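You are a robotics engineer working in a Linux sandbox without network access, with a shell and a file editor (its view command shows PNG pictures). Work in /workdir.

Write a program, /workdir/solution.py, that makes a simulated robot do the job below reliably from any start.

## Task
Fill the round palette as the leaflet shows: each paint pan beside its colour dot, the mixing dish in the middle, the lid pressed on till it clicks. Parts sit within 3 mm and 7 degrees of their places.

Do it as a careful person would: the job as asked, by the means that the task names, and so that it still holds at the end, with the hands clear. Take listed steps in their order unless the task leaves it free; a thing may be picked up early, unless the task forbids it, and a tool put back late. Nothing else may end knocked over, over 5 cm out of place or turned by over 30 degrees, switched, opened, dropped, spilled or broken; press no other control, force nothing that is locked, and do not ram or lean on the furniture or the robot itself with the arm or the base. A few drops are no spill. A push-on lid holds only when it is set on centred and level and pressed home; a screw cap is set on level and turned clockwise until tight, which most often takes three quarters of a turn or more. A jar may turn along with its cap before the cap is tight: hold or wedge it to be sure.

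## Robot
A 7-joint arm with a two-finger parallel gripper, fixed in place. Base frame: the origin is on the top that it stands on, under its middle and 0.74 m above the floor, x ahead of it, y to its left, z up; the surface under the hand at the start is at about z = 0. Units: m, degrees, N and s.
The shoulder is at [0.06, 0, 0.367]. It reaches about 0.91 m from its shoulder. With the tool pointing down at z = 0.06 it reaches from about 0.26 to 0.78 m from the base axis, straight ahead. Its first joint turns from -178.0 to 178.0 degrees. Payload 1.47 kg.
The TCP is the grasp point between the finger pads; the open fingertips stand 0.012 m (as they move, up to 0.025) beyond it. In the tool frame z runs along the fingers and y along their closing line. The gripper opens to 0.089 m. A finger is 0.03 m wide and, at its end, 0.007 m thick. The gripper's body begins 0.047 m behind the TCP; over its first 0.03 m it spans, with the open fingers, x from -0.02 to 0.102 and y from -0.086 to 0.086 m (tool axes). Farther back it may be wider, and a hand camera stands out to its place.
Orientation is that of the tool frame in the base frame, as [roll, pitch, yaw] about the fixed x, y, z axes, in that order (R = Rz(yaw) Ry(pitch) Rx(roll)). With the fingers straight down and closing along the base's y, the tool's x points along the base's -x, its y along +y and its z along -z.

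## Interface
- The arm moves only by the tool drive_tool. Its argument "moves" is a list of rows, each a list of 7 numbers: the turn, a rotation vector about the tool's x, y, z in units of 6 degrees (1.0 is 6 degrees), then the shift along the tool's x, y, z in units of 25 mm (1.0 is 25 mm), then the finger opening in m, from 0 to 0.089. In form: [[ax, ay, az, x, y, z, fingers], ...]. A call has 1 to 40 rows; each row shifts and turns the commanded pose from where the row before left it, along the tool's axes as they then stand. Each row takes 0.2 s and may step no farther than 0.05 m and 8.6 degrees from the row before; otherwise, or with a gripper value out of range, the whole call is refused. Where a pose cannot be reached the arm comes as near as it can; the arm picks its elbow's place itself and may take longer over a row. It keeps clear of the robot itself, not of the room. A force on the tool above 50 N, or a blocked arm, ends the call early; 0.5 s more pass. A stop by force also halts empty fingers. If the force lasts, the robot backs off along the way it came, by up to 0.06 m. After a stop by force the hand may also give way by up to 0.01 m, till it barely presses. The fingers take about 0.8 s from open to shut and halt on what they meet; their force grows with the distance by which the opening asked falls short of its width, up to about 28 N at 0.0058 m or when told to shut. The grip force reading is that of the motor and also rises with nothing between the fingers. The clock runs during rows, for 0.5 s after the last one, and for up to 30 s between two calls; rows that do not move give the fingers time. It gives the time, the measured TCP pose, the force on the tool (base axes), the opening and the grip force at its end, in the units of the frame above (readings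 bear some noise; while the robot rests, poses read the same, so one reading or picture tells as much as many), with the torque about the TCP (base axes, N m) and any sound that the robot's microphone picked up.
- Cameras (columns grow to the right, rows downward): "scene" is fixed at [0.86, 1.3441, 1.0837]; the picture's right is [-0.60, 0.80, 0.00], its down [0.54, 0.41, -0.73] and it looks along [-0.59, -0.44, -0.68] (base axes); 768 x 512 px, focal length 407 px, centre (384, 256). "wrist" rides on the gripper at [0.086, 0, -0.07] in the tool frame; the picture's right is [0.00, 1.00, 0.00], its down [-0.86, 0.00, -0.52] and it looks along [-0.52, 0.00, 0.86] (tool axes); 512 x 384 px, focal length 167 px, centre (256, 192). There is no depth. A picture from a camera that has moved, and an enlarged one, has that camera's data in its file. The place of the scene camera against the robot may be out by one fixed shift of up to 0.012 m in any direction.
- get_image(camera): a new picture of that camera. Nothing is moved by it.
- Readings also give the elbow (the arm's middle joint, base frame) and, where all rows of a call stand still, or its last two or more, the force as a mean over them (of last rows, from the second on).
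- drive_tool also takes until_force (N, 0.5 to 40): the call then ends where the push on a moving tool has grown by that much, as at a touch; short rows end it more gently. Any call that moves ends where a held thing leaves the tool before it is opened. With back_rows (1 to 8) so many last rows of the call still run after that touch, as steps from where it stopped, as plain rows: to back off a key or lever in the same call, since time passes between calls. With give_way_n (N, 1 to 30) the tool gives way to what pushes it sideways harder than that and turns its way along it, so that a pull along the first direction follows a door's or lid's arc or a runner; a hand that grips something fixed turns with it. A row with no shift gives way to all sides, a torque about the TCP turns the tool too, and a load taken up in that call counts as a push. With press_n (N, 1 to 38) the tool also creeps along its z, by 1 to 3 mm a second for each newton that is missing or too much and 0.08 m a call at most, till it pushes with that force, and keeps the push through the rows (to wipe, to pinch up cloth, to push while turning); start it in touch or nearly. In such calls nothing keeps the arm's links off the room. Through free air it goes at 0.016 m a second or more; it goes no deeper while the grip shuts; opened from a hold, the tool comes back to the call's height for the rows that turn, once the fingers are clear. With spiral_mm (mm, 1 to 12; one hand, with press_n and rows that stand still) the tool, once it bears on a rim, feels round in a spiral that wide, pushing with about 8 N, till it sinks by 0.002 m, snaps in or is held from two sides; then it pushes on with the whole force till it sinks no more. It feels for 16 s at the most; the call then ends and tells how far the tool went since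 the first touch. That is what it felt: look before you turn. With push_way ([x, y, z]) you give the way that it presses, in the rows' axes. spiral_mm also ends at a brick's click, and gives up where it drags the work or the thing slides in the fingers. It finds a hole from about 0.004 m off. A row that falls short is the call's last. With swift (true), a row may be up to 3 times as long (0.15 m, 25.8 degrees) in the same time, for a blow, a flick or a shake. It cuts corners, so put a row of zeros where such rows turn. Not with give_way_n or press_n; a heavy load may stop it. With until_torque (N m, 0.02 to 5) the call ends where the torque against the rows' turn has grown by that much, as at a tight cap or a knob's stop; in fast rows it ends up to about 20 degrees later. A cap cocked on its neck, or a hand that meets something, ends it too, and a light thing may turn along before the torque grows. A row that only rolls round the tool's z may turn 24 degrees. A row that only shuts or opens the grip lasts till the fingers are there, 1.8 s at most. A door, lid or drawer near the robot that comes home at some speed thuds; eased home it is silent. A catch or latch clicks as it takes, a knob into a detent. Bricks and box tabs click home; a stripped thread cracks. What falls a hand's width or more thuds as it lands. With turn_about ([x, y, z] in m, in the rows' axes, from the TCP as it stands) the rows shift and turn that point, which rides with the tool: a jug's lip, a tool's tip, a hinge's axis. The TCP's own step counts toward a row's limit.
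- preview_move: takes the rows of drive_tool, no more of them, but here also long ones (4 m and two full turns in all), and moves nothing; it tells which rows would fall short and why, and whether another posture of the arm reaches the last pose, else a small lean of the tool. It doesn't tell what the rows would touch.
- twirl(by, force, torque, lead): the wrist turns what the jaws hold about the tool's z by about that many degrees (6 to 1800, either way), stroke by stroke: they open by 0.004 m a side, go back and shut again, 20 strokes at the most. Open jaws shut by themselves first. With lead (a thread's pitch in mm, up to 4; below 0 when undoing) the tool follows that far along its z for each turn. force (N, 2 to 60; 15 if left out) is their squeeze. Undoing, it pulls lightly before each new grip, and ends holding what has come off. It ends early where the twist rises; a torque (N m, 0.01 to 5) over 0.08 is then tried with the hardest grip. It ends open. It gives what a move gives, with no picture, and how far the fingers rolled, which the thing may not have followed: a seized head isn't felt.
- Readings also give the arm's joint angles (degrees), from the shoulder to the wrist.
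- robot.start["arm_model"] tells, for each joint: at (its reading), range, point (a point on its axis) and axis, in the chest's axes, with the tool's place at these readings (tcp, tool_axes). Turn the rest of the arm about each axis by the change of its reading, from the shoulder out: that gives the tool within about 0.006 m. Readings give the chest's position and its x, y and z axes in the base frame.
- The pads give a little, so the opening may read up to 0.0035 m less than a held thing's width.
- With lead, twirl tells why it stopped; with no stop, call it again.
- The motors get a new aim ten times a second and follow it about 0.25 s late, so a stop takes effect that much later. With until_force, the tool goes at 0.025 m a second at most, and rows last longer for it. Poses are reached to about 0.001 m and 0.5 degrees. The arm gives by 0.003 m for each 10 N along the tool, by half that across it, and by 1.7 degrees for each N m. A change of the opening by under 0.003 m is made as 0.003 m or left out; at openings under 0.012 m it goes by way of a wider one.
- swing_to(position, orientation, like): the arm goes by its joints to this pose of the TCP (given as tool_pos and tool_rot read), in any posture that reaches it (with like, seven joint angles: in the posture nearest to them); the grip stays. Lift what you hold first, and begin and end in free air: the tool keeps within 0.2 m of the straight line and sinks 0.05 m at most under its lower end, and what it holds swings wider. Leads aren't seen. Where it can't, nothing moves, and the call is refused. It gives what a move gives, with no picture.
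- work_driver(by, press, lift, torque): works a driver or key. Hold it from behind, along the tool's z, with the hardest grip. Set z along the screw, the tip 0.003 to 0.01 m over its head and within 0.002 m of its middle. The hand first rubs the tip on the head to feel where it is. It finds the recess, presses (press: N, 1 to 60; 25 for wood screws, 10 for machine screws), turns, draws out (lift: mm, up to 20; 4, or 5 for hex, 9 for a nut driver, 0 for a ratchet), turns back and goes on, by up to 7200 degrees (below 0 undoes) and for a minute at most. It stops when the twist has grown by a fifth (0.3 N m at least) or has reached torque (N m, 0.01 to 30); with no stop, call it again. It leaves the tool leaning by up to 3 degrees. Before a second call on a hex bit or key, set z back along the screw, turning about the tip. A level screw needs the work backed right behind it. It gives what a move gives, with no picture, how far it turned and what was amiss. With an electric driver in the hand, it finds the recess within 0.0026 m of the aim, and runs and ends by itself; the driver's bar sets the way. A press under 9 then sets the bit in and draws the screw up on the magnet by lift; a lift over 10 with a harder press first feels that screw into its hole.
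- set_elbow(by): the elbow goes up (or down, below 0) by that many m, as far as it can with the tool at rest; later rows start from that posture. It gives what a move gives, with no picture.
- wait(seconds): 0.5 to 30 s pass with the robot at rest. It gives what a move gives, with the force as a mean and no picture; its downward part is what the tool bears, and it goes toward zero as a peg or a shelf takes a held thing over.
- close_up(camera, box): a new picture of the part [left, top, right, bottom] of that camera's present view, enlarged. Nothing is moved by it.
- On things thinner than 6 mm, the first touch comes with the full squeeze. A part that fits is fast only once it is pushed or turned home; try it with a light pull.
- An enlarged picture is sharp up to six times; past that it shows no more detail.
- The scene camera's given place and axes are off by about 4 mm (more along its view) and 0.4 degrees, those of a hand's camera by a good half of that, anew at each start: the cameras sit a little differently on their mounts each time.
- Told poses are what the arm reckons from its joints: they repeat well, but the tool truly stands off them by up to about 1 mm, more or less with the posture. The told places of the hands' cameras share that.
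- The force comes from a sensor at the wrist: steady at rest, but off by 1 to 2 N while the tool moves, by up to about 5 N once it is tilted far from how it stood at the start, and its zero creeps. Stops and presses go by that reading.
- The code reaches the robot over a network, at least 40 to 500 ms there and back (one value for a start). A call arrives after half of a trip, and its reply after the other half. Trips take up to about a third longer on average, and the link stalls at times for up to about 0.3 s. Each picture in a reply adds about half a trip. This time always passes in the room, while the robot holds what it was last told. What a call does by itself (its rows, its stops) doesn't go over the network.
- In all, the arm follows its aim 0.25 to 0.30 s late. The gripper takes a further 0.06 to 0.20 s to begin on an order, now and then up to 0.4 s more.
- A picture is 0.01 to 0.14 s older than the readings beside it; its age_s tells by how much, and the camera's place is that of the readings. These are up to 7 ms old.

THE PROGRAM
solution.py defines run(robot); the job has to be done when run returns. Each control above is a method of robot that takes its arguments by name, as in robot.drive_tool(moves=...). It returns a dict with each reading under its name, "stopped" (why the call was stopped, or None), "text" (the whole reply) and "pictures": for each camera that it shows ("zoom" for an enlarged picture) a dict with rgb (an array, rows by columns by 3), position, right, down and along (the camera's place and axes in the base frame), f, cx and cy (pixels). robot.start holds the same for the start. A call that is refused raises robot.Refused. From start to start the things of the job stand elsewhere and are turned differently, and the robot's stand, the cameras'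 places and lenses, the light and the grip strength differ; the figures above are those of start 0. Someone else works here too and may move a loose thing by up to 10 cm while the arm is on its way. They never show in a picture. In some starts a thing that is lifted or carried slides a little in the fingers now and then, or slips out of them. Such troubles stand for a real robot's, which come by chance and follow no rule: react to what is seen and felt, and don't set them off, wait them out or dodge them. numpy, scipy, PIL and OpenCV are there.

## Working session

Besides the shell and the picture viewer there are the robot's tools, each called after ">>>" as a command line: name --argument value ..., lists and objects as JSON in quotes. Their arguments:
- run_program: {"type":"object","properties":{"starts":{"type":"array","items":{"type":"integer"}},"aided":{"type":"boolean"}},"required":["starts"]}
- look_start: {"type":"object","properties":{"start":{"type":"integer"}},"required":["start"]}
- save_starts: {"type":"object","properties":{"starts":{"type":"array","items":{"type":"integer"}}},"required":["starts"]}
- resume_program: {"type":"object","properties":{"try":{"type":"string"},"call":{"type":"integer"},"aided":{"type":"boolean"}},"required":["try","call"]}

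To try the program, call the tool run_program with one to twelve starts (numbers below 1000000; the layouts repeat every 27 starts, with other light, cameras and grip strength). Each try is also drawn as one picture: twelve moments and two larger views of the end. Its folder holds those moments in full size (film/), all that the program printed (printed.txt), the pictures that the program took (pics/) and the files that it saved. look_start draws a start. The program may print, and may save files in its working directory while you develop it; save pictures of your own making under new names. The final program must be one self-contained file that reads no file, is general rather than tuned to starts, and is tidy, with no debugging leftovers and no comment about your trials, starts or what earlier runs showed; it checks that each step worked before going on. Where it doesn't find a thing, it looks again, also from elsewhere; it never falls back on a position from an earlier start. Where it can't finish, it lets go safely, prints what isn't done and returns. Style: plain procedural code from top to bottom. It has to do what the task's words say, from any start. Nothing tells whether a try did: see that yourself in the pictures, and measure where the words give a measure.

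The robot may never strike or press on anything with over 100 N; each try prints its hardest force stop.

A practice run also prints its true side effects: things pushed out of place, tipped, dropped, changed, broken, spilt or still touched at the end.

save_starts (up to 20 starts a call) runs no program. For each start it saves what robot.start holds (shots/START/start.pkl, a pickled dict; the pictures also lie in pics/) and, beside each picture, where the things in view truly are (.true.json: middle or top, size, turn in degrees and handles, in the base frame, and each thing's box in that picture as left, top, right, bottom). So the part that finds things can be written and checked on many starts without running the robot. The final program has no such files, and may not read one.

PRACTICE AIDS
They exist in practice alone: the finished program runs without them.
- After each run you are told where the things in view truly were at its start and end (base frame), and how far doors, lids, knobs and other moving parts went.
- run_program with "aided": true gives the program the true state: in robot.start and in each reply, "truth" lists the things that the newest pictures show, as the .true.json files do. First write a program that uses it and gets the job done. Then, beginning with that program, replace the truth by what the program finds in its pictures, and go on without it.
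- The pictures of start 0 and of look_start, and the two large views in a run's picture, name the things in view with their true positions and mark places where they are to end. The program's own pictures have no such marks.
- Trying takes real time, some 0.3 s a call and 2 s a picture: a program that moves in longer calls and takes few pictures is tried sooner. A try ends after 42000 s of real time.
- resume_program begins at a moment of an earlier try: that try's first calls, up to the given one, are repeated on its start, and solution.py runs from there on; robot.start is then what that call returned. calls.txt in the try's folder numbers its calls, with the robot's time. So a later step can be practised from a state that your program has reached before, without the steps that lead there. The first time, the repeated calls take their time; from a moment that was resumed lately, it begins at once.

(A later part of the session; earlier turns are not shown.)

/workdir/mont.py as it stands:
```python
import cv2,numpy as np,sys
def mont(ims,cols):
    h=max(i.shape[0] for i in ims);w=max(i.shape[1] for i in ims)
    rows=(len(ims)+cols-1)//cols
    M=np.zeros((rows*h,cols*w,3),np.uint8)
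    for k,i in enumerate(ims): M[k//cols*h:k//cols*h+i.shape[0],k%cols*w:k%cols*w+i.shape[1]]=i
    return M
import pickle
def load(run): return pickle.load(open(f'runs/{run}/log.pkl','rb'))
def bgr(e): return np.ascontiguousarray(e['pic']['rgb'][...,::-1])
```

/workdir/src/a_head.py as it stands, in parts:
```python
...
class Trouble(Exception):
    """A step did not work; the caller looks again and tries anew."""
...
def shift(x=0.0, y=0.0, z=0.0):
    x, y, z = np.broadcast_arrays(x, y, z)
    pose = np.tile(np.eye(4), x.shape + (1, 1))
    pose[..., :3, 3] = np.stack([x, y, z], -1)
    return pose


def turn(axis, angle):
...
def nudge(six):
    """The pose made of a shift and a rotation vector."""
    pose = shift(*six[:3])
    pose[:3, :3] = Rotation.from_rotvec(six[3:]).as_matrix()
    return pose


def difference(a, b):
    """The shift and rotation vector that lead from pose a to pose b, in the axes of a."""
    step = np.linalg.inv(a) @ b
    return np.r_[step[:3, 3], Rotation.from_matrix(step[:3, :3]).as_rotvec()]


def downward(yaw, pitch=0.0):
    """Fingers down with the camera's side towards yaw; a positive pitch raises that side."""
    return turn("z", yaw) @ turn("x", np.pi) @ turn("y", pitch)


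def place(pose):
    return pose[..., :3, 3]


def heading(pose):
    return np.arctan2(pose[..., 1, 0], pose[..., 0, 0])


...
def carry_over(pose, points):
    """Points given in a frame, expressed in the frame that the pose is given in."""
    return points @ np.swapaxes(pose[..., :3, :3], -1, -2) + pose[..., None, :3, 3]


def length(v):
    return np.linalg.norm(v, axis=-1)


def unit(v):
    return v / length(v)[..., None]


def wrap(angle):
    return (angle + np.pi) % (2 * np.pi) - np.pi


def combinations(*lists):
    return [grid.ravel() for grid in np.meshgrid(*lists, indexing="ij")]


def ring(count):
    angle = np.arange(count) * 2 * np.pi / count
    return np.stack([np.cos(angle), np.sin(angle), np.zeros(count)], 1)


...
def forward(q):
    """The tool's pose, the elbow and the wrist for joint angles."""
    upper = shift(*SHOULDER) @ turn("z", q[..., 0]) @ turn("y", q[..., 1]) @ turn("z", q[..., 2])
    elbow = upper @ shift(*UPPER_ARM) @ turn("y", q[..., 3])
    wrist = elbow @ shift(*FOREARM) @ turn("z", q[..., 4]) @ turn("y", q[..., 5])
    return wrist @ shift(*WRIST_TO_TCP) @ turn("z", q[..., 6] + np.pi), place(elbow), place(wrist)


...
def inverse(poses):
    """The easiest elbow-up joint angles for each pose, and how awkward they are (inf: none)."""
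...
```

```bash
cd /workdir && cat > src/b_room.py <<'EOF'


# ---------------------------------------------------------------- room for the hand

FINGER_HALF, FINGER_THICK = 15.5 * MM, 7 * MM
TALLEST = 0.28


def fingertip(opening):
    """How far the fingertips stand beyond the TCP."""
    return np.interp(opening, [0, 0.02, 0.036, 0.046, 0.056, 0.07, 0.089],
                     [0.0243, 0.0254, 0.0246, 0.0234, 0.0221, 0.019, 0.0122])


def balls(xs, ys, zs, radius):
    x, y, z = combinations(xs, ys, zs)
    return np.stack([x, y, z, radius + 0 * x], 1) * MM


def hand_shape(opening, fine=False):
    """The hand as balls (x, y, z, radius) in the tool's frame."""
    half, tip = opening / 2 / MM, fingertip(opening) / MM
    sides = np.array([-1.0, 1.0])
    across = np.linspace(-FINGER_HALF, FINGER_HALF, 11 if fine else 3) / MM
    along = tip - (np.arange(0, 21, 2.5) if fine else np.array([0, 20]))
    return np.vstack([
        balls(across, np.outer(sides, [half, half + FINGER_THICK / MM]).ravel(), along, 0),
        balls([-9, 9], sides * (half + 7), [tip - 17, tip - 30, -20], 7),
        balls([0], np.outer(sides, [half + 10, 45 + half / 2]).ravel(), [-36, -55, -75], 16),
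        balls([-10, 16], [-39, -13, 13, 39], [-60, -85], 15),
        balls([-18, 18], [-34, 0, 34], [-110, -138], 21),
        balls([-44], [-8, 8], [-94, -110], 15),
        balls([92], [0], [-83], 24),
        balls([65], [0], [-106], 16),
        balls([0], [0], [-170, -210, -250, -280], 48),
    ])


def part_shape(kind):
    """The foot and top of a part as balls in its own frame."""
    if kind == "pan":
        outline = pan_outline(0.0, 3)[0]
    else:
        outline = ring(16) * (DISH_RADIUS if kind == "dish" else LID_RADIUS)
    return np.c_[np.vstack([outline - UP * HEIGHT[kind], outline - UP * HEIGHT[kind] * 0.6]), np.zeros(2 * len(outline))]


def pan_outline(inset, per_side, corner=0.0):
    """Points on the top outline of a pan, and the outward directions there."""
    half = PAN_LENGTH / 2 - inset
    middle = PAN_WIDTH / 2 - inset / np.cos(PAN_TAPER)
    narrow, wide = middle - half * np.tan(PAN_TAPER), middle + half * np.tan(PAN_TAPER)
    corners = np.array([[-narrow, -half, 0], [narrow, -half, 0], [wide, half, 0], [-wide, half, 0]])
    points, outward = [], []
    for a, b in zip(corners, np.roll(corners, -1, 0)):
        way = unit(b - a)
        points.append(np.linspace(a + corner * way, b - corner * way, per_side))
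        outward.append(np.tile(np.cross(way, UP), (per_side, 1)))
    return np.vstack(points), np.vstack(outward)


def solid_gap(*excess):
    """Distance to a solid, from how far a point exceeds its bounds in directions square to each other."""
    excess = np.stack(excess)
    return np.sqrt((np.maximum(excess, 0) ** 2).sum(0)) + np.minimum(excess.max(0), 0)


def part_gap(part, points):
    x, y, z = carry_over(np.linalg.inv(part.pose), points).T
    height = np.abs(z + HEIGHT[part.kind] / 2) - HEIGHT[part.kind] / 2
    if part.kind == "pan":
        side = (np.abs(x) - PAN_WIDTH / 2) * np.cos(PAN_TAPER) - y * np.sin(PAN_TAPER)
        return solid_gap(np.maximum(side, np.abs(y) - PAN_LENGTH / 2), height)
    if part.kind == "dish":
        return solid_gap(np.hypot(x, y) - DISH_RADIUS, height)
    return np.minimum(solid_gap(np.hypot(x, y) - KNOB_RADIUS, height),
                      solid_gap(np.hypot(x, y) - LID_RADIUS, z + KNOB_HEIGHT))


def stand_gap(points):
    """Distance to the robot's own stand: plate, foot, column and mast."""
    x, y, z = np.moveaxis(points, -1, 0)
    return np.min([solid_gap(np.abs(x) - 0.138, np.abs(y - 0.045) - 0.175, np.abs(z - 0.085) - 0.015),
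                   solid_gap(np.hypot(x, y) - 0.13, z - 0.07),
                   solid_gap(np.hypot(x - SHOULDER[0], y) - 0.07, z - 0.45),
                   np.hypot(x + 0.10, y - 0.17) - 0.05], 0)


def leaflet_gap(points):
    """Distance to the leaflet and to the wall behind it. Until it is measured, it may stand anywhere."""
    leaflet = world.leaflet
    if leaflet is None:
        return points[..., 2] - TALLEST
    x, y, z = np.moveaxis(carry_over(np.linalg.inv(leaflet.pose), points), -1, 0)
    face = z * np.cos(leaflet.slope) - y * np.sin(leaflet.slope)
    return np.minimum(solid_gap(np.abs(x) - leaflet.half_width, np.maximum(face, z - TALLEST)),
                      np.maximum(leaflet.depth - y, z - TALLEST - 0.1))


def room_gap(points, skip=()):
    """Distance from points to the nearest thing, but for the things named in skip."""
    flat = points.reshape(-1, 3)
    gap = np.minimum(stand_gap(flat) - 4 * MM, leaflet_gap(flat) - 15 * MM)
    if "table" not in skip:
        gap = np.minimum(gap, flat[:, 2])
    low = np.flatnonzero(flat[:, 2] < 0.13)
    if world.palette is not None and "palette" not in skip:
        x, y, z = (flat[low] - place(world.palette)).T
        gap[low] = np.minimum(gap[low], solid_gap(np.hypot(x, y) - PALETTE_RADIUS, z - WALL_TOP))
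    for part in world.parts.values():
        if part.name not in skip and part.pose is not None:
            near = low[length(flat[low] - place(part.pose)) < (0.18 if part.kind == "lid" else 0.09)]
            gap[near] = np.minimum(gap[near], part_gap(part, flat[near]))
    return gap.reshape(points.shape[:-1])


def clearance(poses, shape, skip=()):
    return (room_gap(carry_over(poses, shape[:, :3]), skip) - shape[:, 3]).min(-1)


def arm_clearance(q):
    tool, elbow, wrist = forward(q)
    forearm = np.stack([wrist, (2 * wrist + elbow) / 3], -2)
    return np.minimum(clearance(tool, hand_shape(arm.opening)), (room_gap(forearm) - 0.05).min(-1))


# ---------------------------------------------------------------- motion

def note(reply):
    arm.reply = reply
    arm.pose = shift(*reply["tool_pos"])
    arm.pose[:3, :3] = Rotation.from_euler("xyz", reply["tool_rot"], degrees=True).as_matrix()
    arm.q = np.array(reply["joint angles"]) * DEG


def between(a, b, count):
    """Evenly spaced poses from just after a to b."""
    share = np.arange(1, count + 1)[:, None] / count
    poses = shift(*(place(a) + share * (place(b) - place(a))).T)
    poses[:, :3, :3] = a[:3, :3] @ Rotation.from_rotvec(share * difference(a, b)[3:]).as_matrix()
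    return poses


def rows_through(poses, opening, step):
    rows, here = [], arm.aim
    for goal in poses:
        move = difference(here, goal)
        count = int(np.ceil(max(length(move[:3]) / step, length(move[3:]) / (8 * DEG), 1e-6)))
        for pose in between(here, goal, count):
            move = difference(here, pose)
            rows.append([*(move[3:] / (6 * DEG)).tolist(), *(move[:3] / 0.025).tolist(), float(opening)])
            here = pose
    return rows


def in_reach(poses, step=0.04):
    rows = rows_through(poses, arm.opening, step)
    return len(rows) <= 40 and "would fall short" not in arm.robot.preview_move(moves=rows)


def drive(*poses, step=0.03, **options):
    """Move the tool through poses in straight lines. Tells whether it came to the end unhindered."""
    rows = rows_through(poses, arm.opening, step)
    for first in range(0, len(rows), 40):
        note(arm.robot.drive_tool(moves=rows[first:first + 40], **options))
        if arm.reply["stopped"]:
            break
    arrived = not arm.reply["stopped"] and length(place(arm.pose) - place(poses[-1])) < 4 * MM
    arm.aim = poses[-1] if arrived else arm.pose
    return arrived


def set_fingers(opening):
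    arm.opening = opening
    drive(arm.aim)
    return arm.reply["opening"]


def swing(pose):
    """Take the empty hand to a pose by its joints, over the top where the direct way is not clear."""
    goal, cost = inverse(pose[None])
    if not np.isfinite(cost[0]):
        raise Trouble("the pose is out of reach")
    goal = goal[0]

    def aloft(q, shoulder, elbow):
        bearing = np.arctan2(*(place(forward(q)[0]) - SHOULDER)[1::-1])
        return np.array([bearing, shoulder * DEG, 0, elbow * DEG, 0, (180 - shoulder - elbow) * DEG, q[6]])

    routes = [[]]
    for height in ((10, 125), (-10, 112)):
        routes += [[aloft((arm.q + goal) / 2, *height)], [aloft(arm.q, *height), aloft(goal, *height)]]
    needed = min(0.02, *arm_clearance(np.array([arm.q, goal]))) - 3 * MM
    for route in routes:
        legs = list(zip([arm.q] + route, route + [goal]))
        if all(arm_clearance(np.linspace(a, b, 40)).min() >= needed for a, b in legs):
            break
    else:
        raise Trouble("there is no clear way for the hand")
    for a, b in legs:
        count = int(np.abs(b - a)[:6].max() / (50 * DEG)) + 1
        for q in np.linspace(a, b, count + 1)[1:]:
            aim = forward(q)[0]
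            try:
                note(arm.robot.swing_to(position=place(aim).tolist(), like=(q / DEG).tolist(),
                                        orientation=Rotation.from_matrix(aim[:3, :3]).as_euler("xyz", True).tolist()))
            except arm.robot.Refused as refusal:
                raise Trouble(f"the arm refuses the swing: {refusal}")
            arm.aim = arm.pose if arm.reply["stopped"] else aim
            if arm.reply["stopped"]:
                raise Trouble(f"the swing was stopped: {arm.reply['stopped']}")
EOF
cat > src/c_pics.py <<'EOF'


# ---------------------------------------------------------------- pictures

def read_picture(raw):
    axes = np.array([raw["right"], raw["down"], raw["along"]]).T
    told = shift(*raw["position"])
    told[:3, :3] = Rotation.from_matrix(axes).as_matrix()
    return SimpleNamespace(rgb=raw["rgb"], told=told, f=raw["f"], tool=arm.pose, opening=arm.reply["opening"],
                           centre=np.array([raw["cx"], raw["cy"]]) - 0.5, size=np.array(raw["rgb"].shape[1::-1]))


def camera(picture):
    return picture.told @ arm.camera_error


def project(picture, points, eye=None):
    eye = camera(picture) if eye is None else eye
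    local = (points - place(eye)) @ eye[:3, :3]
    return picture.centre + picture.f * local[..., :2] / np.maximum(local[..., 2:], 1e-3)


def rays(picture, pixels):
    flat = (pixels - picture.centre) / picture.f
    return unit(np.concatenate([flat, np.ones(flat.shape[:-1] + (1,))], -1)) @ camera(picture)[:3, :3].T


def on_plane(picture, pixels, pose):
    """Where the rays through pixels meet the x-y plane of a pose."""
    eye, ray = place(camera(picture)), rays(picture, pixels)
    return eye + ray * (((place(pose) - eye) @ pose[:3, 2]) / (ray @ pose[:3, 2]))[..., None]


def colours_at(picture, points):
    """The picture's colours at a two-dimensional array of points."""
    pixels = project(picture, points).astype(np.float32)
    return cv2.remap(picture.rgb.astype(np.float32), pixels, None, cv2.INTER_LINEAR, borderMode=cv2.BORDER_REPLICATE)


def ground_grid(middle, half, step, height):
    offsets = np.arange(-half, half + step / 2, step)
    return np.stack(np.broadcast_arrays(middle[0] + offsets[None], middle[1] + offsets[:, None], height), -1)


def in_frame(picture, points, border=2):
    """Whether points lie in the picture and are not hidden by the hand."""
    pixels = project(picture, points)
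    inside = ((pixels >= border) & (pixels < picture.size - 1 - border)).all(-1)
    half, tip = picture.opening / 2, fingertip(picture.opening)
    hand = np.zeros(picture.size[::-1], np.uint8)
    solids = [([-0.022, 0.028], [-0.051, 0.051], [-0.048, -0.06])]
    for side in (-1, 1):
        solids += [([-FINGER_HALF, FINGER_HALF], [side * half, side * (half + 0.009)], [-0.02, tip]),
                   ([-0.012, 0.012], [side * half, side * (half + 0.05)], [-0.06, -0.02]),
                   ([-0.01, 0.01], [side * half, side * (half + 0.015)], [-0.02, tip - 0.01])]
    for solid in solids:
        corners = project(picture, carry_over(picture.tool, np.stack(combinations(*solid), 1)))
        cv2.fillConvexPoly(hand, cv2.convexHull(np.clip(corners, -3e4, 3e4).astype(np.int32)), 1)
    u, v = np.moveaxis(np.clip(pixels, 0, picture.size - 1).astype(int), -1, 0)
    return inside & (hand[v, u] == 0)


def in_sight(eyes, points):
    """Whether the robot's stand and the leaflet leave the lines from eyes to points free."""
    share = np.linspace(0.03, 0.8, 24)[:, None]
    line = points[..., None, :] + share * (eyes - points)[..., None, :]
    gap = stand_gap(line) if world.leaflet is None else np.minimum(stand_gap(line), leaflet_gap(line))
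    return gap.min(-1) > 0


def snap(points=None):
    """A picture from the hand's camera, enlarged to the points if there are any."""
    if points is None:
        return read_picture(arm.robot.get_image(camera="wrist")["pictures"]["wrist"])
    size = arm.lens.size
    pixels = np.clip(project(arm.lens, points.reshape(-1, 3), arm.pose @ arm.mount), 0, size)
    low, high = pixels.min(0), pixels.max(0)
    half = size / 2 * np.clip(((high - low) / size).max(), 1 / 6, 1)
    middle = np.clip((low + high) / 2, half, size - half)
    box = np.clip(np.r_[middle - half, middle + half], 0, np.r_[size, size])
    return read_picture(arm.robot.close_up(camera="wrist", box=box.tolist())["pictures"]["zoom"])


def snap_around(point, radius):
    return snap(point + ring(12) * radius)


def look_at(target, distance, radius, unlike=(), slant=0.0):
    """Bring the camera to see the target, at about that slant and not from the places listed as unlike."""
    yaw, pitch, lean, far = combinations(np.arange(0, 360, 20) * DEG, np.array([0, 15, 30, 45, 60]) * DEG,
                                         np.array([0, 15, 30]) * DEG, [distance, distance * 1.3, distance * 1.7])
    poses = downward(yaw, pitch)
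    back = (poses @ turn("y", -lean))[:, :3, 2] * -1
    eyes = target + back * far[:, None]
    poses[:, :3, 3] = eyes - poses[:, :3, :3] @ place(arm.mount)
    q, cost = inverse(poses)
    cost = (cost + 6 * (np.arccos(back[:, 2]) - slant) ** 2 + 3 * (far / distance - 1) + 0.3 * length(q - arm.q)
            + 4 * np.maximum(lean + np.arctan(0.7 * radius / far) - 42 * DEG, 0))
    for eye in unlike:
        cost += 30 * np.maximum(30 * DEG - np.arccos(np.clip(back @ unit(eye - target), -1, 1)), 0)
    cost += 8 * (~in_sight(eyes[:, None], target + ring(6) * 0.025)).mean(1)
    cost[arm_clearance(q) < 0.025] = np.inf
    for best in np.argsort(cost)[:8]:
        if np.isfinite(cost[best]):
            try:
                swing(poses[best])
            except Trouble:
                continue
            return snap_around(target, radius)
    raise Trouble("the camera cannot get a view")
EOF
cat > src/d_pal.py <<'EOF'


# ---------------------------------------------------------------- the palette and the leaflet

DOTS = ring(12) * [1, -1, 1] * DOT_RING


def colour_distance(a, b):
    """Between colours given against white; hue counts for more than brightness."""
    def features(colour):
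        colour = np.asarray(colour) + 0.08
        mean = colour.mean(-1, keepdims=True)
        return np.concatenate([colour / mean, 0.7 * np.log(mean)], -1)
    return length(features(a) - features(b))


def dot_colours(picture, palette):
    dots = carry_over(palette, DOTS)
    paint = np.median(colours_at(picture, dots[:, None] + ring(8) * 0.4 * DOT_RADIUS), 1)
    blank = colours_at(picture, carry_over(palette @ turn("z", np.array([-10, -8, 8, 10]) * DEG), DOTS))
    return paint / (np.median(blank, 0) + 1)


def spot_palette(picture):
    """The palette's rough pose from its ring of coloured dots, or None."""
    step = 2 * MM
    grid = ground_grid(place(picture.told), 0.7, step, DOT_HEIGHT)
    darkest = np.log(colours_at(picture, grid).min(2) + 20)
    around = cv2.morphologyEx(darkest, cv2.MORPH_CLOSE, cv2.getStructuringElement(cv2.MORPH_ELLIPSE, (11, 11)))
    dotted = np.minimum(around - darkest, 0.5) * in_frame(picture, grid)
    dotted = cv2.GaussianBlur(dotted.astype(np.float32), (0, 0), 1.5)
    angles = np.arange(0, 30, 2) * DEG
    margin = int(DOT_RING / step) + 1
    side = len(grid) - 2 * margin
    scores = np.zeros((len(angles), side, side), np.float32)
    for score, angle in zip(scores, angles):
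        for offset, weight in ((0, 1), (15 * DEG, -1)):
            for u, v, _ in np.rint(carry_over(turn("z", angle + offset), DOTS) / step).astype(int) + margin:
                score += weight * dotted[v:v + side, u:u + side]
    k, v, u = np.unravel_index(scores.argmax(), scores.shape)
    if scores.max() < 1.5:
        return None
    rough = shift(*grid[v + margin, u + margin]) @ turn("z", angles[k])
    colours, seen = dot_colours(picture, rough), in_frame(picture, carry_over(rough, DOTS))
    misfit = [np.minimum(colour_distance(np.roll(colours, -k, 0), list(PAINTS.values())), 1)[np.roll(seen, -k)].mean()
              for k in range(12)]
    if min(misfit) > 0.6:
        return None
    return rough @ turn("z", -np.argmin(misfit) * 30 * DEG)


def find_dots(picture, palette, reach=8 * MM):
    """The numbers of the dots that show whole near their expected places, and their middles in pixels."""
    step = 0.4 * MM
    numbers, pixels = [], []
    dots = carry_over(palette, DOTS)
    whole = in_frame(picture, dots[:, None] + ring(8) * DOT_RADIUS * 1.1).all(1)
    offsets = ground_grid([0, 0], DOT_RADIUS + 3 * MM, step, 0.0)
    disc = (length(offsets) < DOT_RADIUS) * 2.0 - (length(offsets) < DOT_RADIUS + 3 * MM)
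    for number in np.flatnonzero(whole):
        grid = ground_grid(dots[number], DOT_RADIUS + 3 * MM + reach, step, dots[number, 2])
        darkest = np.log(colours_at(picture, grid).min(2) + 20)
        match = cv2.matchTemplate(darkest, -disc.astype(np.float32), cv2.TM_CCOEFF_NORMED)
        v, u = np.unravel_index(match.argmax(), match.shape)
        middle = grid[v + len(disc) // 2, u + len(disc) // 2]
        if match.max() < 0.5:
            continue
        outward = ring(24)
        offset, strength = edges_along(picture, middle + outward * DOT_RADIUS, outward, 1.5 * MM)
        circle = least_squares(lambda x: (outward[:, :2] @ x[:2] + x[2] - offset / MM), np.zeros(3),
                               loss="cauchy", f_scale=0.15)
        if (np.abs(circle.fun) < 0.35).sum() >= 18 and abs(circle.x[2]) < 0.7 and np.median(strength) > 0.06:
            numbers.append(number)
            pixels.append(project(picture, middle + np.r_[circle.x[:2], 0] * MM))
    return np.array(numbers, int), np.array(pixels).reshape(-1, 2)


def edges_along(picture, points, ways, reach):
    """How far along each way the picture brightens most steeply, and by how much (as a share)."""
    step = 0.15 * MM
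    pixel = length(points.mean(0) - place(picture.told)) / picture.f
    blur = max(0.25 * MM, 0.7 * pixel)
    spare = int(3 * blur / step)
    offsets = np.arange(-int(reach / step) - spare, int(reach / step) + spare + 1) * step
    darkest = colours_at(picture, points[:, None] + offsets[:, None] * ways[:, None]).min(2)
    slope = gaussian_filter1d(darkest, blur / step, axis=1, order=1)[:, spare:-spare] * 2.5 * blur / step
    each, best = np.arange(len(points)), np.clip(slope.argmax(1), 1, slope.shape[1] - 2)
    before, peak, after = (slope[each, best + k] for k in (-1, 0, 1))
    fine = np.clip((before - after) / (2 * np.minimum(before - 2 * peak + after, -1e-6)), -1, 1)
    return offsets[best + spare] + fine * step, peak / (darkest[each, best + spare] + 20)


def fit_palette(sightings, palette, calibrate=False):
    """The palette's pose that fits the dots in (picture, numbers, pixels); also the camera's true seat if asked."""
    def misfit(x):
        pose = palette @ nudge([x[0], x[1], x[3] if calibrate else 0, 0, 0, x[2]])
        error = nudge(x[4:]) if calibrate else arm.camera_error
        parts = [(project(picture, carry_over(pose, DOTS[numbers]), picture.told @ error) - pixels).ravel()
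                 * length(place(picture.told) - place(pose)) / picture.f / MM for picture, numbers, pixels in sightings]
        return np.concatenate(parts + [x[4:7] / (5 * MM), x[7:] / (0.6 * DEG)])

    fit = least_squares(misfit, np.zeros(10 if calibrate else 3), x_scale=MM, loss="soft_l1", f_scale=0.3)
    if calibrate:
        arm.camera_error = nudge(fit.x[4:])
    x = fit.x
    return palette @ nudge([x[0], x[1], x[3] if calibrate else 0, 0, 0, x[2]]), np.percentile(np.abs(fit.fun), 80) * MM


def measure_leaflet(pictures):
    """The leaflet's sloping face from print that shows in two pictures, or None."""
    sift = cv2.SIFT_create(contrastThreshold=0.02)
    found = [sift.detectAndCompute(cv2.cvtColor(picture.rgb, cv2.COLOR_RGB2GRAY), None) for picture in pictures]
    if min(len(keys) for keys, _ in found) < 20:
        return None
    pairs = [best for best, second in cv2.BFMatcher().knnMatch(found[0][1], found[1][1], k=2)
             if best.distance < 0.85 * second.distance]
    pixels = [np.array([found[0][0][pair.queryIdx].pt for pair in pairs]).reshape(-1, 2),
              np.array([found[1][0][pair.trainIdx].pt for pair in pairs]).reshape(-1, 2)]
    a, b = (rays(picture, spots) for picture, spots in zip(pictures, pixels))
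    base, normal = place(camera(pictures[1])) - place(camera(pictures[0])), np.cross(a, b)
    points = place(camera(pictures[0])) + a * ((np.cross(base, b) * normal).sum(1) / length(normal) ** 2)[:, None]
    points = points[(length(project(pictures[1], points) - pixels[1]) < 1.5) & (stand_gap(points) > 0.05)
                    & (np.abs(points[:, 2] - 0.15) < 0.13) & (length(points - place(world.palette)) < 0.6)]
    if len(points) < 25:
        return None
    trios = points[np.random.default_rng(0).integers(len(points), size=(500, 3))]
    normals = unit(np.cross(trios[:, 1] - trios[:, 0], trios[:, 2] - trios[:, 0]) + 1e-12)
    close = np.abs(((points[:, None] - trios[:, 0]) * normals).sum(2)) < 5 * MM
    points = points[close[:, (close.sum(0) * (np.abs(normals[:, 2]) < 0.9)).argmax()]]
    if len(points) < 25:
        return None
    normal = np.linalg.svd(points - points.mean(0), full_matrices=False)[2][2]
    normal *= np.sign(normal[2])
    slope = np.arccos(normal[2])
    pose = shift(*points.mean(0)[:2], 0) @ turn("z", np.arctan2(normal[0], -normal[1]))
    left, right = np.percentile(carry_over(np.linalg.inv(pose), points)[:, 0], [0.5, 99.5])
    pose = pose @ shift((left + right) / 2, -points[:, 2].mean() / np.tan(slope))
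    half_width = (right - left) / 2 + max(0.42 - (right - left), 0.02)
    return SimpleNamespace(pose=pose, slope=slope, half_width=half_width, depth=TALLEST / np.tan(slope))
EOF
cat > dev.py <<'EOF'
import pickle,time,json,sys,glob
def boot(parts='abcdefgh'):
    g={}
    src=''.join(open(f).read() for f in sorted(glob.glob('/workdir/src/*.py')) if f.split('/')[-1][0] in parts)
    exec(compile(src,'sol','exec'),g)
    g['np'].set_printoptions(precision=4,suppress=True,linewidth=190)
    g['arm'].camera_error=g['np'].eye(4);g['world'].palette=None;g['world'].leaflet=None;g['world'].parts={}
    return g
def truth_of(s):
    T={}
    for c in('scene','wrist'):
        for t in json.load(open(f'/workdir/shots/{s}/pics/000_{c}.true.json'))['things']: T[t['name']]=t
    return T
EOF
cat > t_pal.py <<'EOF'
from dev import *
globals().update(boot())
for s in range(27):
    d=pickle.load(open(f'shots/{s}/start.pkl','rb'));note(d)
    pic=read_picture(d['pictures']['wrist']);t=time.time()
    p=spot_palette(pic);T=truth_of(s).get('round palette')
    print(s,None if p is None else (place(p),round(heading(p)/DEG,1),len(find_dots(pic,p)[0])),T and (T['centre'],T['yaw']),round(time.time()-t,2))
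EOF
python3 t_pal.py
```

```text
0 (array([ 0.3724, -0.0448,  0.021 ]), np.float64(-44.0), 6) ([0.373, -0.048, 0.018], -135.0) 0.2
1 (array([ 0.3322, -0.2945,  0.021 ]), np.float64(-90.0), 6) None 0.15
2 (array([ 0.2284, -0.297 ,  0.021 ]), np.float64(-90.0), 3) ([0.23, -0.298, 0.018], -180.0) 0.17
3 (array([ 0.3021, -0.1223,  0.021 ]), np.float64(-44.0), 2) None 0.14
4 (array([ 0.3323, -0.3001,  0.021 ]), np.float64(-90.0), 5) None 0.14
5 None None 0.13
6 (array([ 0.373 , -0.0497,  0.021 ]), np.float64(-44.0), 9) ([0.373, -0.048, 0.018], -135.0) 0.17
7 (array([0.4433, 0.0218, 0.021 ]), np.float64(-44.0), 5) ([0.444, 0.023, 0.018], -135.0) 0.17
8 (array([ 0.3275, -0.3007,  0.021 ]), np.float64(-90.0), 0) ([0.33, -0.298, 0.018], -180.0) 0.18
9 (array([0.4435, 0.0232, 0.021 ]), np.float64(-46.0), 5) ([0.444, 0.023, 0.018], -135.0) 0.17
10 (array([ 0.3286, -0.2974,  0.021 ]), np.float64(-90.0), 4) ([0.33, -0.298, 0.018], -180.0) 0.17
11 (array([ 0.3322, -0.3008,  0.021 ]), np.float64(-90.0), 12) ([0.33, -0.298, 0.018], -180.0) 0.16
12 (array([0.3001, 0.2294, 0.021 ]), np.float64(0.0), 0) None 0.14
13 (array([ 0.0221, -0.4464,  0.021 ]), np.float64(-136.0), 3) ([0.023, -0.444, 0.018], 135.0) 0.18
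14 (array([0.4444, 0.0252, 0.021 ]), np.float64(-46.0), 2) None 0.19
15 (array([0.4462, 0.0234, 0.021 ]), np.float64(-46.0), 5) ([0.444, 0.023, 0.018], -135.0) 0.17
16 (array([ 0.33  , -0.2986,  0.021 ]), np.float64(-90.0), 5) None 0.15
17 (array([0.4409, 0.0215, 0.021 ]), np.float64(-44.0), 8) ([0.444, 0.023, 0.018], -135.0) 0.17
18 (array([0.4449, 0.0186, 0.021 ]), np.float64(-46.0), 0) ([0.444, 0.023, 0.018], -135.0) 0.16
19 (array([0.4398, 0.0244, 0.021 ]), np.float64(-46.0), 2) None 0.17
20 (array([ 0.3274, -0.3003,  0.021 ]), np.float64(-90.0), 11) ([0.33, -0.298, 0.018], -180.0) 0.17
21 (array([ 0.0267, -0.4411,  0.021 ]), np.float64(-134.0), 8) ([0.023, -0.444, 0.018], 135.0) 0.15
22 (array([0.4431, 0.0209, 0.021 ]), np.float64(-46.0), 0) ([0.444, 0.023, 0.018], -135.0) 0.17
23 (array([ 0.3729, -0.0488,  0.021 ]), np.float64(-44.0), 1) ([0.373, -0.048, 0.018], -135.0) 0.17
24 (array([0.446 , 0.0257, 0.021 ]), np.float64(-44.0), 4) ([0.444, 0.023, 0.018], -135.0) 0.17
25 (array([0.4454, 0.0216, 0.021 ]), np.float64(-44.0), 9) ([0.444, 0.023, 0.018], -135.0) 0.17
26 (array([0.4411, 0.0116, 0.021 ]), np.float64(-46.0), 1) None 0.16
```

```bash
cd /workdir && df -h . | tail -1; ls runs/009_start11 runs/009_start11/pics | head -40; head -c 600 runs/009_start11/calls.txt
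python3 - <<'EOF'
import re
s=open('src/c_pics.py').read()
s=s.replace('''at about that slant and not from the places listed as unlike."""''','''at about that slant and otherwise than the unlike pictures do."""''')
s=s.replace('''    for eye in unlike:
        cost += 30 * np.maximum(30 * DEG - np.arccos(np.clip(back @ unit(eye - target), -1, 1)), 0)
''','''    for picture in unlike:
        apart = np.arccos(np.clip(back @ unit(place(picture.told) - target), -1, 1))
        cost += 10 * np.maximum(25 * DEG - apart, 0)
        cost += 1.5 * np.maximum(70 * DEG - np.abs(wrap(yaw - heading(picture.tool))), 0)
''')
open('src/c_pics.py','w').write(s)
EOF
cat > src/g_setup.py <<'EOF'


# ---------------------------------------------------------------- first look round

def wake(robot):
    arm.robot = robot
    note(robot.start)
    arm.aim, arm.opening, arm.camera_error = arm.pose, WIDE_OPEN, np.eye(4)
    arm.lens = read_picture(robot.start["pictures"]["wrist"])
    arm.mount = np.linalg.inv(arm.pose) @ arm.lens.told
    world.palette = world.leaflet = None
    world.parts = {name: SimpleNamespace(name=name, kind=name if name in ("dish", "lid") else "pan", pose=None)
                   for name in [*PAINTS, "dish", "lid"]}


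def overview(bearing, pitch=35 * DEG, aside=0.0, out=0.36):
    """A wide picture from above everything that stands on the table."""
    swing(shift(*SHOULDER[:2], TALLEST + 0.08) @ turn("z", bearing) @ shift(out, aside) @ downward(0.0, pitch))
    return snap()


def find_palette_and_leaflet():
    drive(shift(z=max(TALLEST + 0.08 - place(arm.pose)[2], 0)) @ arm.pose)
    glimpse = spot_palette(arm.lens)
    bearings = [] if glimpse is None else [np.arctan2(*(place(glimpse) - SHOULDER)[1::-1])]
    for bearing in bearings + [0.0, -50 * DEG, 50 * DEG, -100 * DEG, 100 * DEG, -150 * DEG]:
        world.palette = spot_palette(overview(bearing))
        if world.palette is not None:
            break
    else:
        raise Trouble("the palette is nowhere to be seen")
    bearing = np.arctan2(*(place(world.palette) - SHOULDER)[1::-1])
    for swerve, pitch in ((0, 45), (-30, 45), (30, 45), (0, 60)):
        pair = [overview(bearing + swerve * DEG, pitch * DEG, aside) for aside in (-0.05, 0.05)]
        world.leaflet = measure_leaflet(pair)
        if world.leaflet is not None:
            return
    raise Trouble("the leaflet is nowhere to be seen")


def calibrate_camera():
    """Find how the hand's camera truly sits, and the palette's exact pose, from several views of the dots."""
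    sightings = []
    for distance, slant in ((0.30, 0), (0.20, 30), (0.20, 30), (0.28, 35), (0.17, 10), (0.20, 35), (0.24, 20), (0.18, 0)):
        picture = look_at(place(world.palette), distance, 0.12, [seen[0] for seen in sightings], slant * DEG)
        numbers, pixels = find_dots(picture, world.palette)
        if len(numbers) < 6:
            palette = spot_palette(snap())
            if palette is not None and length(place(palette) - place(world.palette)) > 6 * MM:
                world.palette, sightings = palette, []
            continue
        sightings.append((picture, numbers, pixels))
        world.palette, misfit = fit_palette(sightings, world.palette, calibrate=True)
        if len(sightings) >= 5 and misfit < 0.6 * MM:
            world.dot_colours = np.median([dot_colours(seen[0], world.palette) for seen in sightings], 0)
            return
    raise Trouble("the palette's dots cannot be measured")
EOF
cat > devwrap.py <<'EOF'


import pickle as _pickle, traceback as _tb, time as _time
np.set_printoptions(precision=4,suppress=True,linewidth=170)
_LOG=[];_TRUTH={}
def tag(t): _LOG[-1]['tag']=t
class _Proxy:
    def __init__(s,robot):
        s._r=robot;s.start=robot.start;s.Refused=robot.Refused;s._keep('start',{},robot.start)
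    def _keep(s,name,kw,r):
        for t in r.get('truth',[]): _TRUTH[t['name']]=t
        e=dict(name=name,kw=kw,r={k:v for k,v in r.items() if k not in('pictures','truth')},T=dict(_TRUTH),tag='',pics={})
        for c,p in r.get('pictures',{}).items():
            e['pics'][c]={**p,'rgb':cv2.imencode('.png',p['rgb'])[1]}
        if e['pics'] and name!='start':
            e['state']=_pickle.dumps(dict(pose=arm.pose,opening=arm.reply['opening'],err=arm.camera_error,world=world))
        _LOG.append(e)
    def __getattr__(s,name):
        f=getattr(s._r,name)
        def call(**kw):
            try: r=f(**kw)
            except s.Refused as e:
                _LOG.append(dict(name=name,kw=kw,refused=str(e),pics={},tag=''));print('REFUSED',name,e);raise
            s._keep(name,kw,r);return r
        return call
_run=run
def run(robot):
    t=_time.time()
    try: _run(_Proxy(robot))
    except Exception: print(_tb.format_exc())
    finally:
        _pickle.dump(_LOG,open('log.pkl','wb'))
        print('calls',len(_LOG),'pics',sum(bool(e['pics']) for e in _LOG),'robot time',arm.reply['time'],'real',round(_time.time()-t))
EOF
cat > ex.py <<'EOF'


def run(robot):
    wake(robot)
    find_palette_and_leaflet()
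    L=world.leaflet;print('leaflet',place(L.pose),heading(L.pose)/DEG,L.slope/DEG,L.half_width,_TRUTH['leaflet']['centre'],_TRUTH['leaflet']['yaw'])
    calibrate_camera()
    print('pal',place(world.palette),heading(world.palette)/DEG,_TRUTH['round palette']['centre'],'cam',difference(np.eye(4),arm.camera_error)*1000)
    B=shift(*_TRUTH['palette board']['centre'])@turn('z',_TRUTH['palette board']['yaw']*DEG)
    for x,y in((0.25,0.03),(0.2,-0.11),(0,-0.12),(-0.25,-0.1),(-0.25,0.06),(-0.42,0)):
        try: look_at(place(B@shift(x,y,0.02)),0.3,0.17);tag('tile')
        except Trouble as e: print(x,y,e)
    rng=np.random.default_rng(int(robot.start['tool_pos'][0]*1e4)%1000)
    pans=[n for n in _TRUTH if 'pan' in n]
    names=['grey paint pan','mixing dish','clear palette lid']+[n for n in pans if _TRUTH[n]['tilt']][:1]+list(rng.choice(pans,2,replace=False))
    for n in names:
        t=_TRUTH[n];c=np.array(t['centre'])+[0,0,t['size'][2]/2];seen=[]
        for k in range(2):
            try: seen.append(look_at(c,0.2 if 'lid' in n else 0.17,0.11 if 'lid' in n else 0.05,seen,15*DEG));tag('near '+n)
            except Trouble as e: print(n,e)
EOF
cat > mk.sh <<'EOF'
#!/bin/bash
# mk.sh final | dev | <probe file>
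cd /workdir
if [ "$1" = final ]; then cat src/*.py > solution.py
elif [ "$1" = dev ]; then cat src/*.py devwrap.py > solution.py
else cat src/*.py $1 devwrap.py > solution.py; fi
python3 -m py_compile solution.py && wc -l solution.py
EOF
chmod +x mk.sh; ./mk.sh ex.py
```

```text
/dev/vda        252G  1.6G   80G   2% /
runs/009_start11:
calls.txt
film
film.png
log.pkl
pics
printed.txt
solution.py

runs/009_start11/pics:
000_scene.json
000_scene.png
000_wrist.json
000_wrist.png
004_zoom.json
004_zoom.png
009_zoom.json
009_zoom.png
011_zoom.json
011_zoom.png
015_zoom.json
015_zoom.png
024_zoom.json
024_zoom.png
027_zoom.json
027_zoom.png
032_zoom.json
032_zoom.png
037_zoom.json
037_zoom.png
039_zoom.json
039_zoom.png
042_zoom.json
042_zoom.png
045_zoom.json
045_zoom.png
048_zoom.json
048_zoom.png
053_zoom.json
053_zoom.png
1 5.2 s swing_to
2 6.7 s drive_tool
3 6.8 s close_up
4 8.6 s drive_tool
5 10.4 s drive_tool
6 11.2 s drive_tool
7 11.2 s close_up
8 12.2 s drive_tool
9 12.3 s close_up
10 14.4 s swing_to
11 16.0 s drive_tool
12 16.0 s close_up
13 16.9 s drive_tool
14 17.7 s drive_tool
15 18.5 s drive_tool
16 19.3 s drive_tool
17 20.1 s drive_tool
18 20.9 s drive_tool
19 23.9 s drive_tool
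20 23.9 s close_up
21 24.9 s drive_tool
22 26.5 s drive_tool
23 26.6 s close_up
24 27.6 s drive_tool
25 29.1 s swing_to
26 30.1 s drive_tool
27 30.1 s close_up
28 31.9 s drive_tool
29 33.5 s drive_tool
30 34.3 s drive_tool
31 748 solution.py
```

>>> run_program --starts '[18,23]' --aided true

```text
start 18: the program ran to its end; ended at 100 s after 64 calls; force stops 0; side effects: none; picture: runs/011_start18/film.png
truly, at the start (base frame, m): yellow paint pan middle [0.505, 0.191, 0.018], turned -43.0 degrees; orange paint pan middle [0.232, -0.091, 0.018], turned 30.0 degrees; red paint pan middle [0.603, 0.21, 0.018], turned -130.0 degrees; pink paint pan middle [0.578, 0.332, 0.018], turned -137.0 degrees; purple paint pan middle [0.257, -0.009, 0.018], turned -143.0 degrees; blue paint pan middle [0.632, 0.049, 0.018], turned 69.0 degrees; teal paint pan middle [0.511, 0.303, 0.018], turned 108.0 degrees; green paint pan middle [0.161, -0.105, 0.018], turned -155.0 degrees; gold paint pan middle [0.555, 0.121, 0.018], turned 112.0 degrees; brown paint pan middle [0.63, 0.266, 0.018], turned -123.0 degrees; grey paint pan middle [0.115, -0.151, 0.018], turned -143.0 degrees; black paint pan middle [0.668, 0.126, 0.018], turned -24.0 degrees; mixing dish middle [0.719, 0.224, 0.02], turned 68.0 degrees; clear palette lid middle [0.264, -0.265, 0.033], turned 43.0 degrees; round palette middle [0.444, 0.023, 0.018], turned -135.0 degrees; palette board middle [0.444, 0.023, 0.005], turned -135.0 degrees
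truly, at the end (base frame, m): yellow paint pan middle [0.505, 0.191, 0.018], turned -43.0 degrees; orange paint pan middle [0.232, -0.091, 0.018], turned 30.0 degrees; red paint pan middle [0.603, 0.21, 0.018], turned -130.0 degrees; pink paint pan middle [0.578, 0.332, 0.018], turned -137.0 degrees; purple paint pan middle [0.257, -0.009, 0.018], turned -143.0 degrees; blue paint pan middle [0.632, 0.049, 0.018], turned 69.0 degrees; teal paint pan middle [0.511, 0.303, 0.018], turned 108.0 degrees; green paint pan middle [0.161, -0.105, 0.018], turned -155.0 degrees; gold paint pan middle [0.555, 0.121, 0.018], turned 112.0 degrees; brown paint pan middle [0.63, 0.266, 0.018], turned -123.0 degrees; grey paint pan middle [0.115, -0.151, 0.018], turned -143.0 degrees; black paint pan middle [0.668, 0.126, 0.018], turned -24.0 degrees; mixing dish middle [0.719, 0.224, 0.02], turned 68.0 degrees; clear palette lid middle [0.264, -0.265, 0.033], turned 43.0 degrees; round palette middle [0.444, 0.023, 0.018], turned -135.0 degrees; palette board middle [0.444, 0.023, 0.005], turned -135.0 degrees
leaflet [ 0.5872 -0.0844  0.    ] -135.71526870743023 59.8881801692596 0.22380511679095758 [0.651, -0.163, 0.133] -135.0
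pal [0.4439 0.0226 0.0193] -44.702838060067656 [0.444, 0.023, 0.018] cam [ 0.3855 -2.4946 -1.2033 -3.2014  3.7567 -5.4001]
calls 65 pics 25 robot time 100.1 real 60

start 23: the program ran to its end; ended at 99 s after 66 calls; force stops 0; side effects: none; picture: runs/011_start23/film.png
truly, at the start (base frame, m): yellow paint pan middle [0.416, 0.143, 0.018], turned -123.0 degrees; red paint pan middle [0.532, 0.139, 0.018], turned -130.0 degrees; pink paint pan middle [0.519, 0.281, 0.018], turned 91.0 degrees; purple paint pan middle [0.156, -0.049, 0.018], turned 38.0 degrees; blue paint pan middle [0.553, -0.03, 0.018], turned 145.0 degrees; teal paint pan middle [0.45, 0.223, 0.018], turned 4.0 degrees; gold paint pan middle [0.508, 0.075, 0.018], turned -51.0 degrees; brown paint pan middle [0.589, 0.196, 0.018], turned -110.0 degrees; black paint pan middle [0.684, 0.05, 0.018], turned 34.0 degrees; mixing dish middle [0.68, 0.216, 0.017], turned -91.0 degrees; clear palette lid middle [0.225, -0.26, 0.033], turned -135.0 degrees; round palette middle [0.373, -0.048, 0.018], turned -135.0 degrees; palette board middle [0.373, -0.048, 0.005], turned -135.0 degrees
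truly, at the end (base frame, m): yellow paint pan middle [0.416, 0.143, 0.018], turned -123.0 degrees; orange paint pan middle [0.136, -0.129, 0.018], turned -155.0 degrees; red paint pan middle [0.532, 0.139, 0.018], turned -130.0 degrees; pink paint pan middle [0.519, 0.281, 0.018], turned 91.0 degrees; purple paint pan middle [0.156, -0.049, 0.018], turned 38.0 degrees; blue paint pan middle [0.553, -0.03, 0.018], turned 145.0 degrees; teal paint pan middle [0.45, 0.223, 0.018], turned 4.0 degrees; green paint pan middle [0.09, -0.175, 0.018], turned -155.0 degrees; gold paint pan middle [0.508, 0.075, 0.018], turned -51.0 degrees; brown paint pan middle [0.589, 0.196, 0.018], turned -110.0 degrees; grey paint pan middle [0.045, -0.221, 0.018], turned -143.0 degrees; black paint pan middle [0.684, 0.05, 0.018], turned 34.0 degrees; mixing dish middle [0.68, 0.216, 0.017], turned -91.0 degrees; clear palette lid middle [0.225, -0.26, 0.033], turned -135.0 degrees; ink pot rack middle [-0.284, -0.387, 0.01], turned -135.0 degrees
truly, parts that move: window handle turns from 0 (shut) to 90 (open) degrees: 0 at the start, 0 to 0 on the way, 0 at the end
leaflet [ 0.5094 -0.1796  0.    ] -135.3048222344339 59.96105613002727 0.22128146568009924 [0.574, -0.255, 0.133] -135.0
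pal [ 0.3727 -0.0485  0.0212] -44.56162298665685 [0.373, -0.048, 0.018] cam [ 1.5515  0.6566 -0.4571 -4.06    2.8926 -2.4206]
REFUSED swing_to it found no way there; nothing moved
calls 67 pics 25 robot time 98.9 real 60
```

```bash
cd /workdir && cat >> dev.py <<'EOF'
import cv2,numpy as np
from mont import mont
def calls(run): return pickle.load(open(glob.glob(f'/workdir/runs/{run}*/log.pkl')[0],'rb'))
def pictures(g,run):
    "pictures of a run; each has .tag .T(truth) .state .i"
    out=[]
    for i,e in enumerate(calls(run)):
        if 'state' not in e: continue
        st=pickle.loads(e['state']);raw=dict(list(e['pics'].values())[0]);raw['rgb']=cv2.imdecode(raw['rgb'],1)
        g['arm'].pose=st['pose'];g['arm'].reply={'opening':st['opening']}
        p=g['read_picture'](raw);p.tag=e['tag'];p.T=e['T'];p.state=st;p.i=i;out.append(p)
    return out
def restore(g,p):
    st=pickle.loads(pickle.dumps(p.state))
    g['arm'].camera_error=st['err'];g['world'].__dict__.update(st['world'].__dict__);g['arm'].pose=st['pose']
def bgr(p): return np.ascontiguousarray(p.rgb[...,::-1])
def label(im,t): cv2.putText(im,t,(4,16),0,.55,(0,0,0),3);cv2.putText(im,t,(4,16),0,.55,(0,255,255),1);return im
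EOF
cat > show.py <<'EOF'
from dev import *
g=boot();P=pictures(g,sys.argv[1])
a=int(sys.argv[2]) if len(sys.argv)>2 else 0;b=int(sys.argv[3]) if len(sys.argv)>3 else 10**6
ims=[label(bgr(p),f'{p.i} {p.tag} z{p.f/166.6:.1f}') for p in P if a<=p.i<=b]
n=len(ims);cols=2 if n<=4 else 3 if n<=9 else 4 if n<=16 else 5
M=mont(ims,cols)
if M.shape[1]>2000: M=cv2.resize(M,None,fx=2000/M.shape[1],fy=2000/M.shape[1],interpolation=cv2.INTER_AREA)
cv2.imwrite('m1.png',M)
EOF
python3 show.py 011_start18; python3 - <<'EOF'
from dev import *
L=calls('011_start23')
for i,e in enumerate(L):
    if 'refused' in e:
        print(L[i-1]['r']['tool_pos'],L[i-1]['r']['joint angles'],e['kw'])
d=[np.abs(np.array(e['kw']['like'])-e['r']['joint angles']).max().round(1) for e in L if e['name']=='swing_to' and 'r' in e];print(d)
EOF
```

```text
Traceback (most recent call last):
  File "<stdin>", line 5, in <module>
KeyError: 'tool_pos'
```

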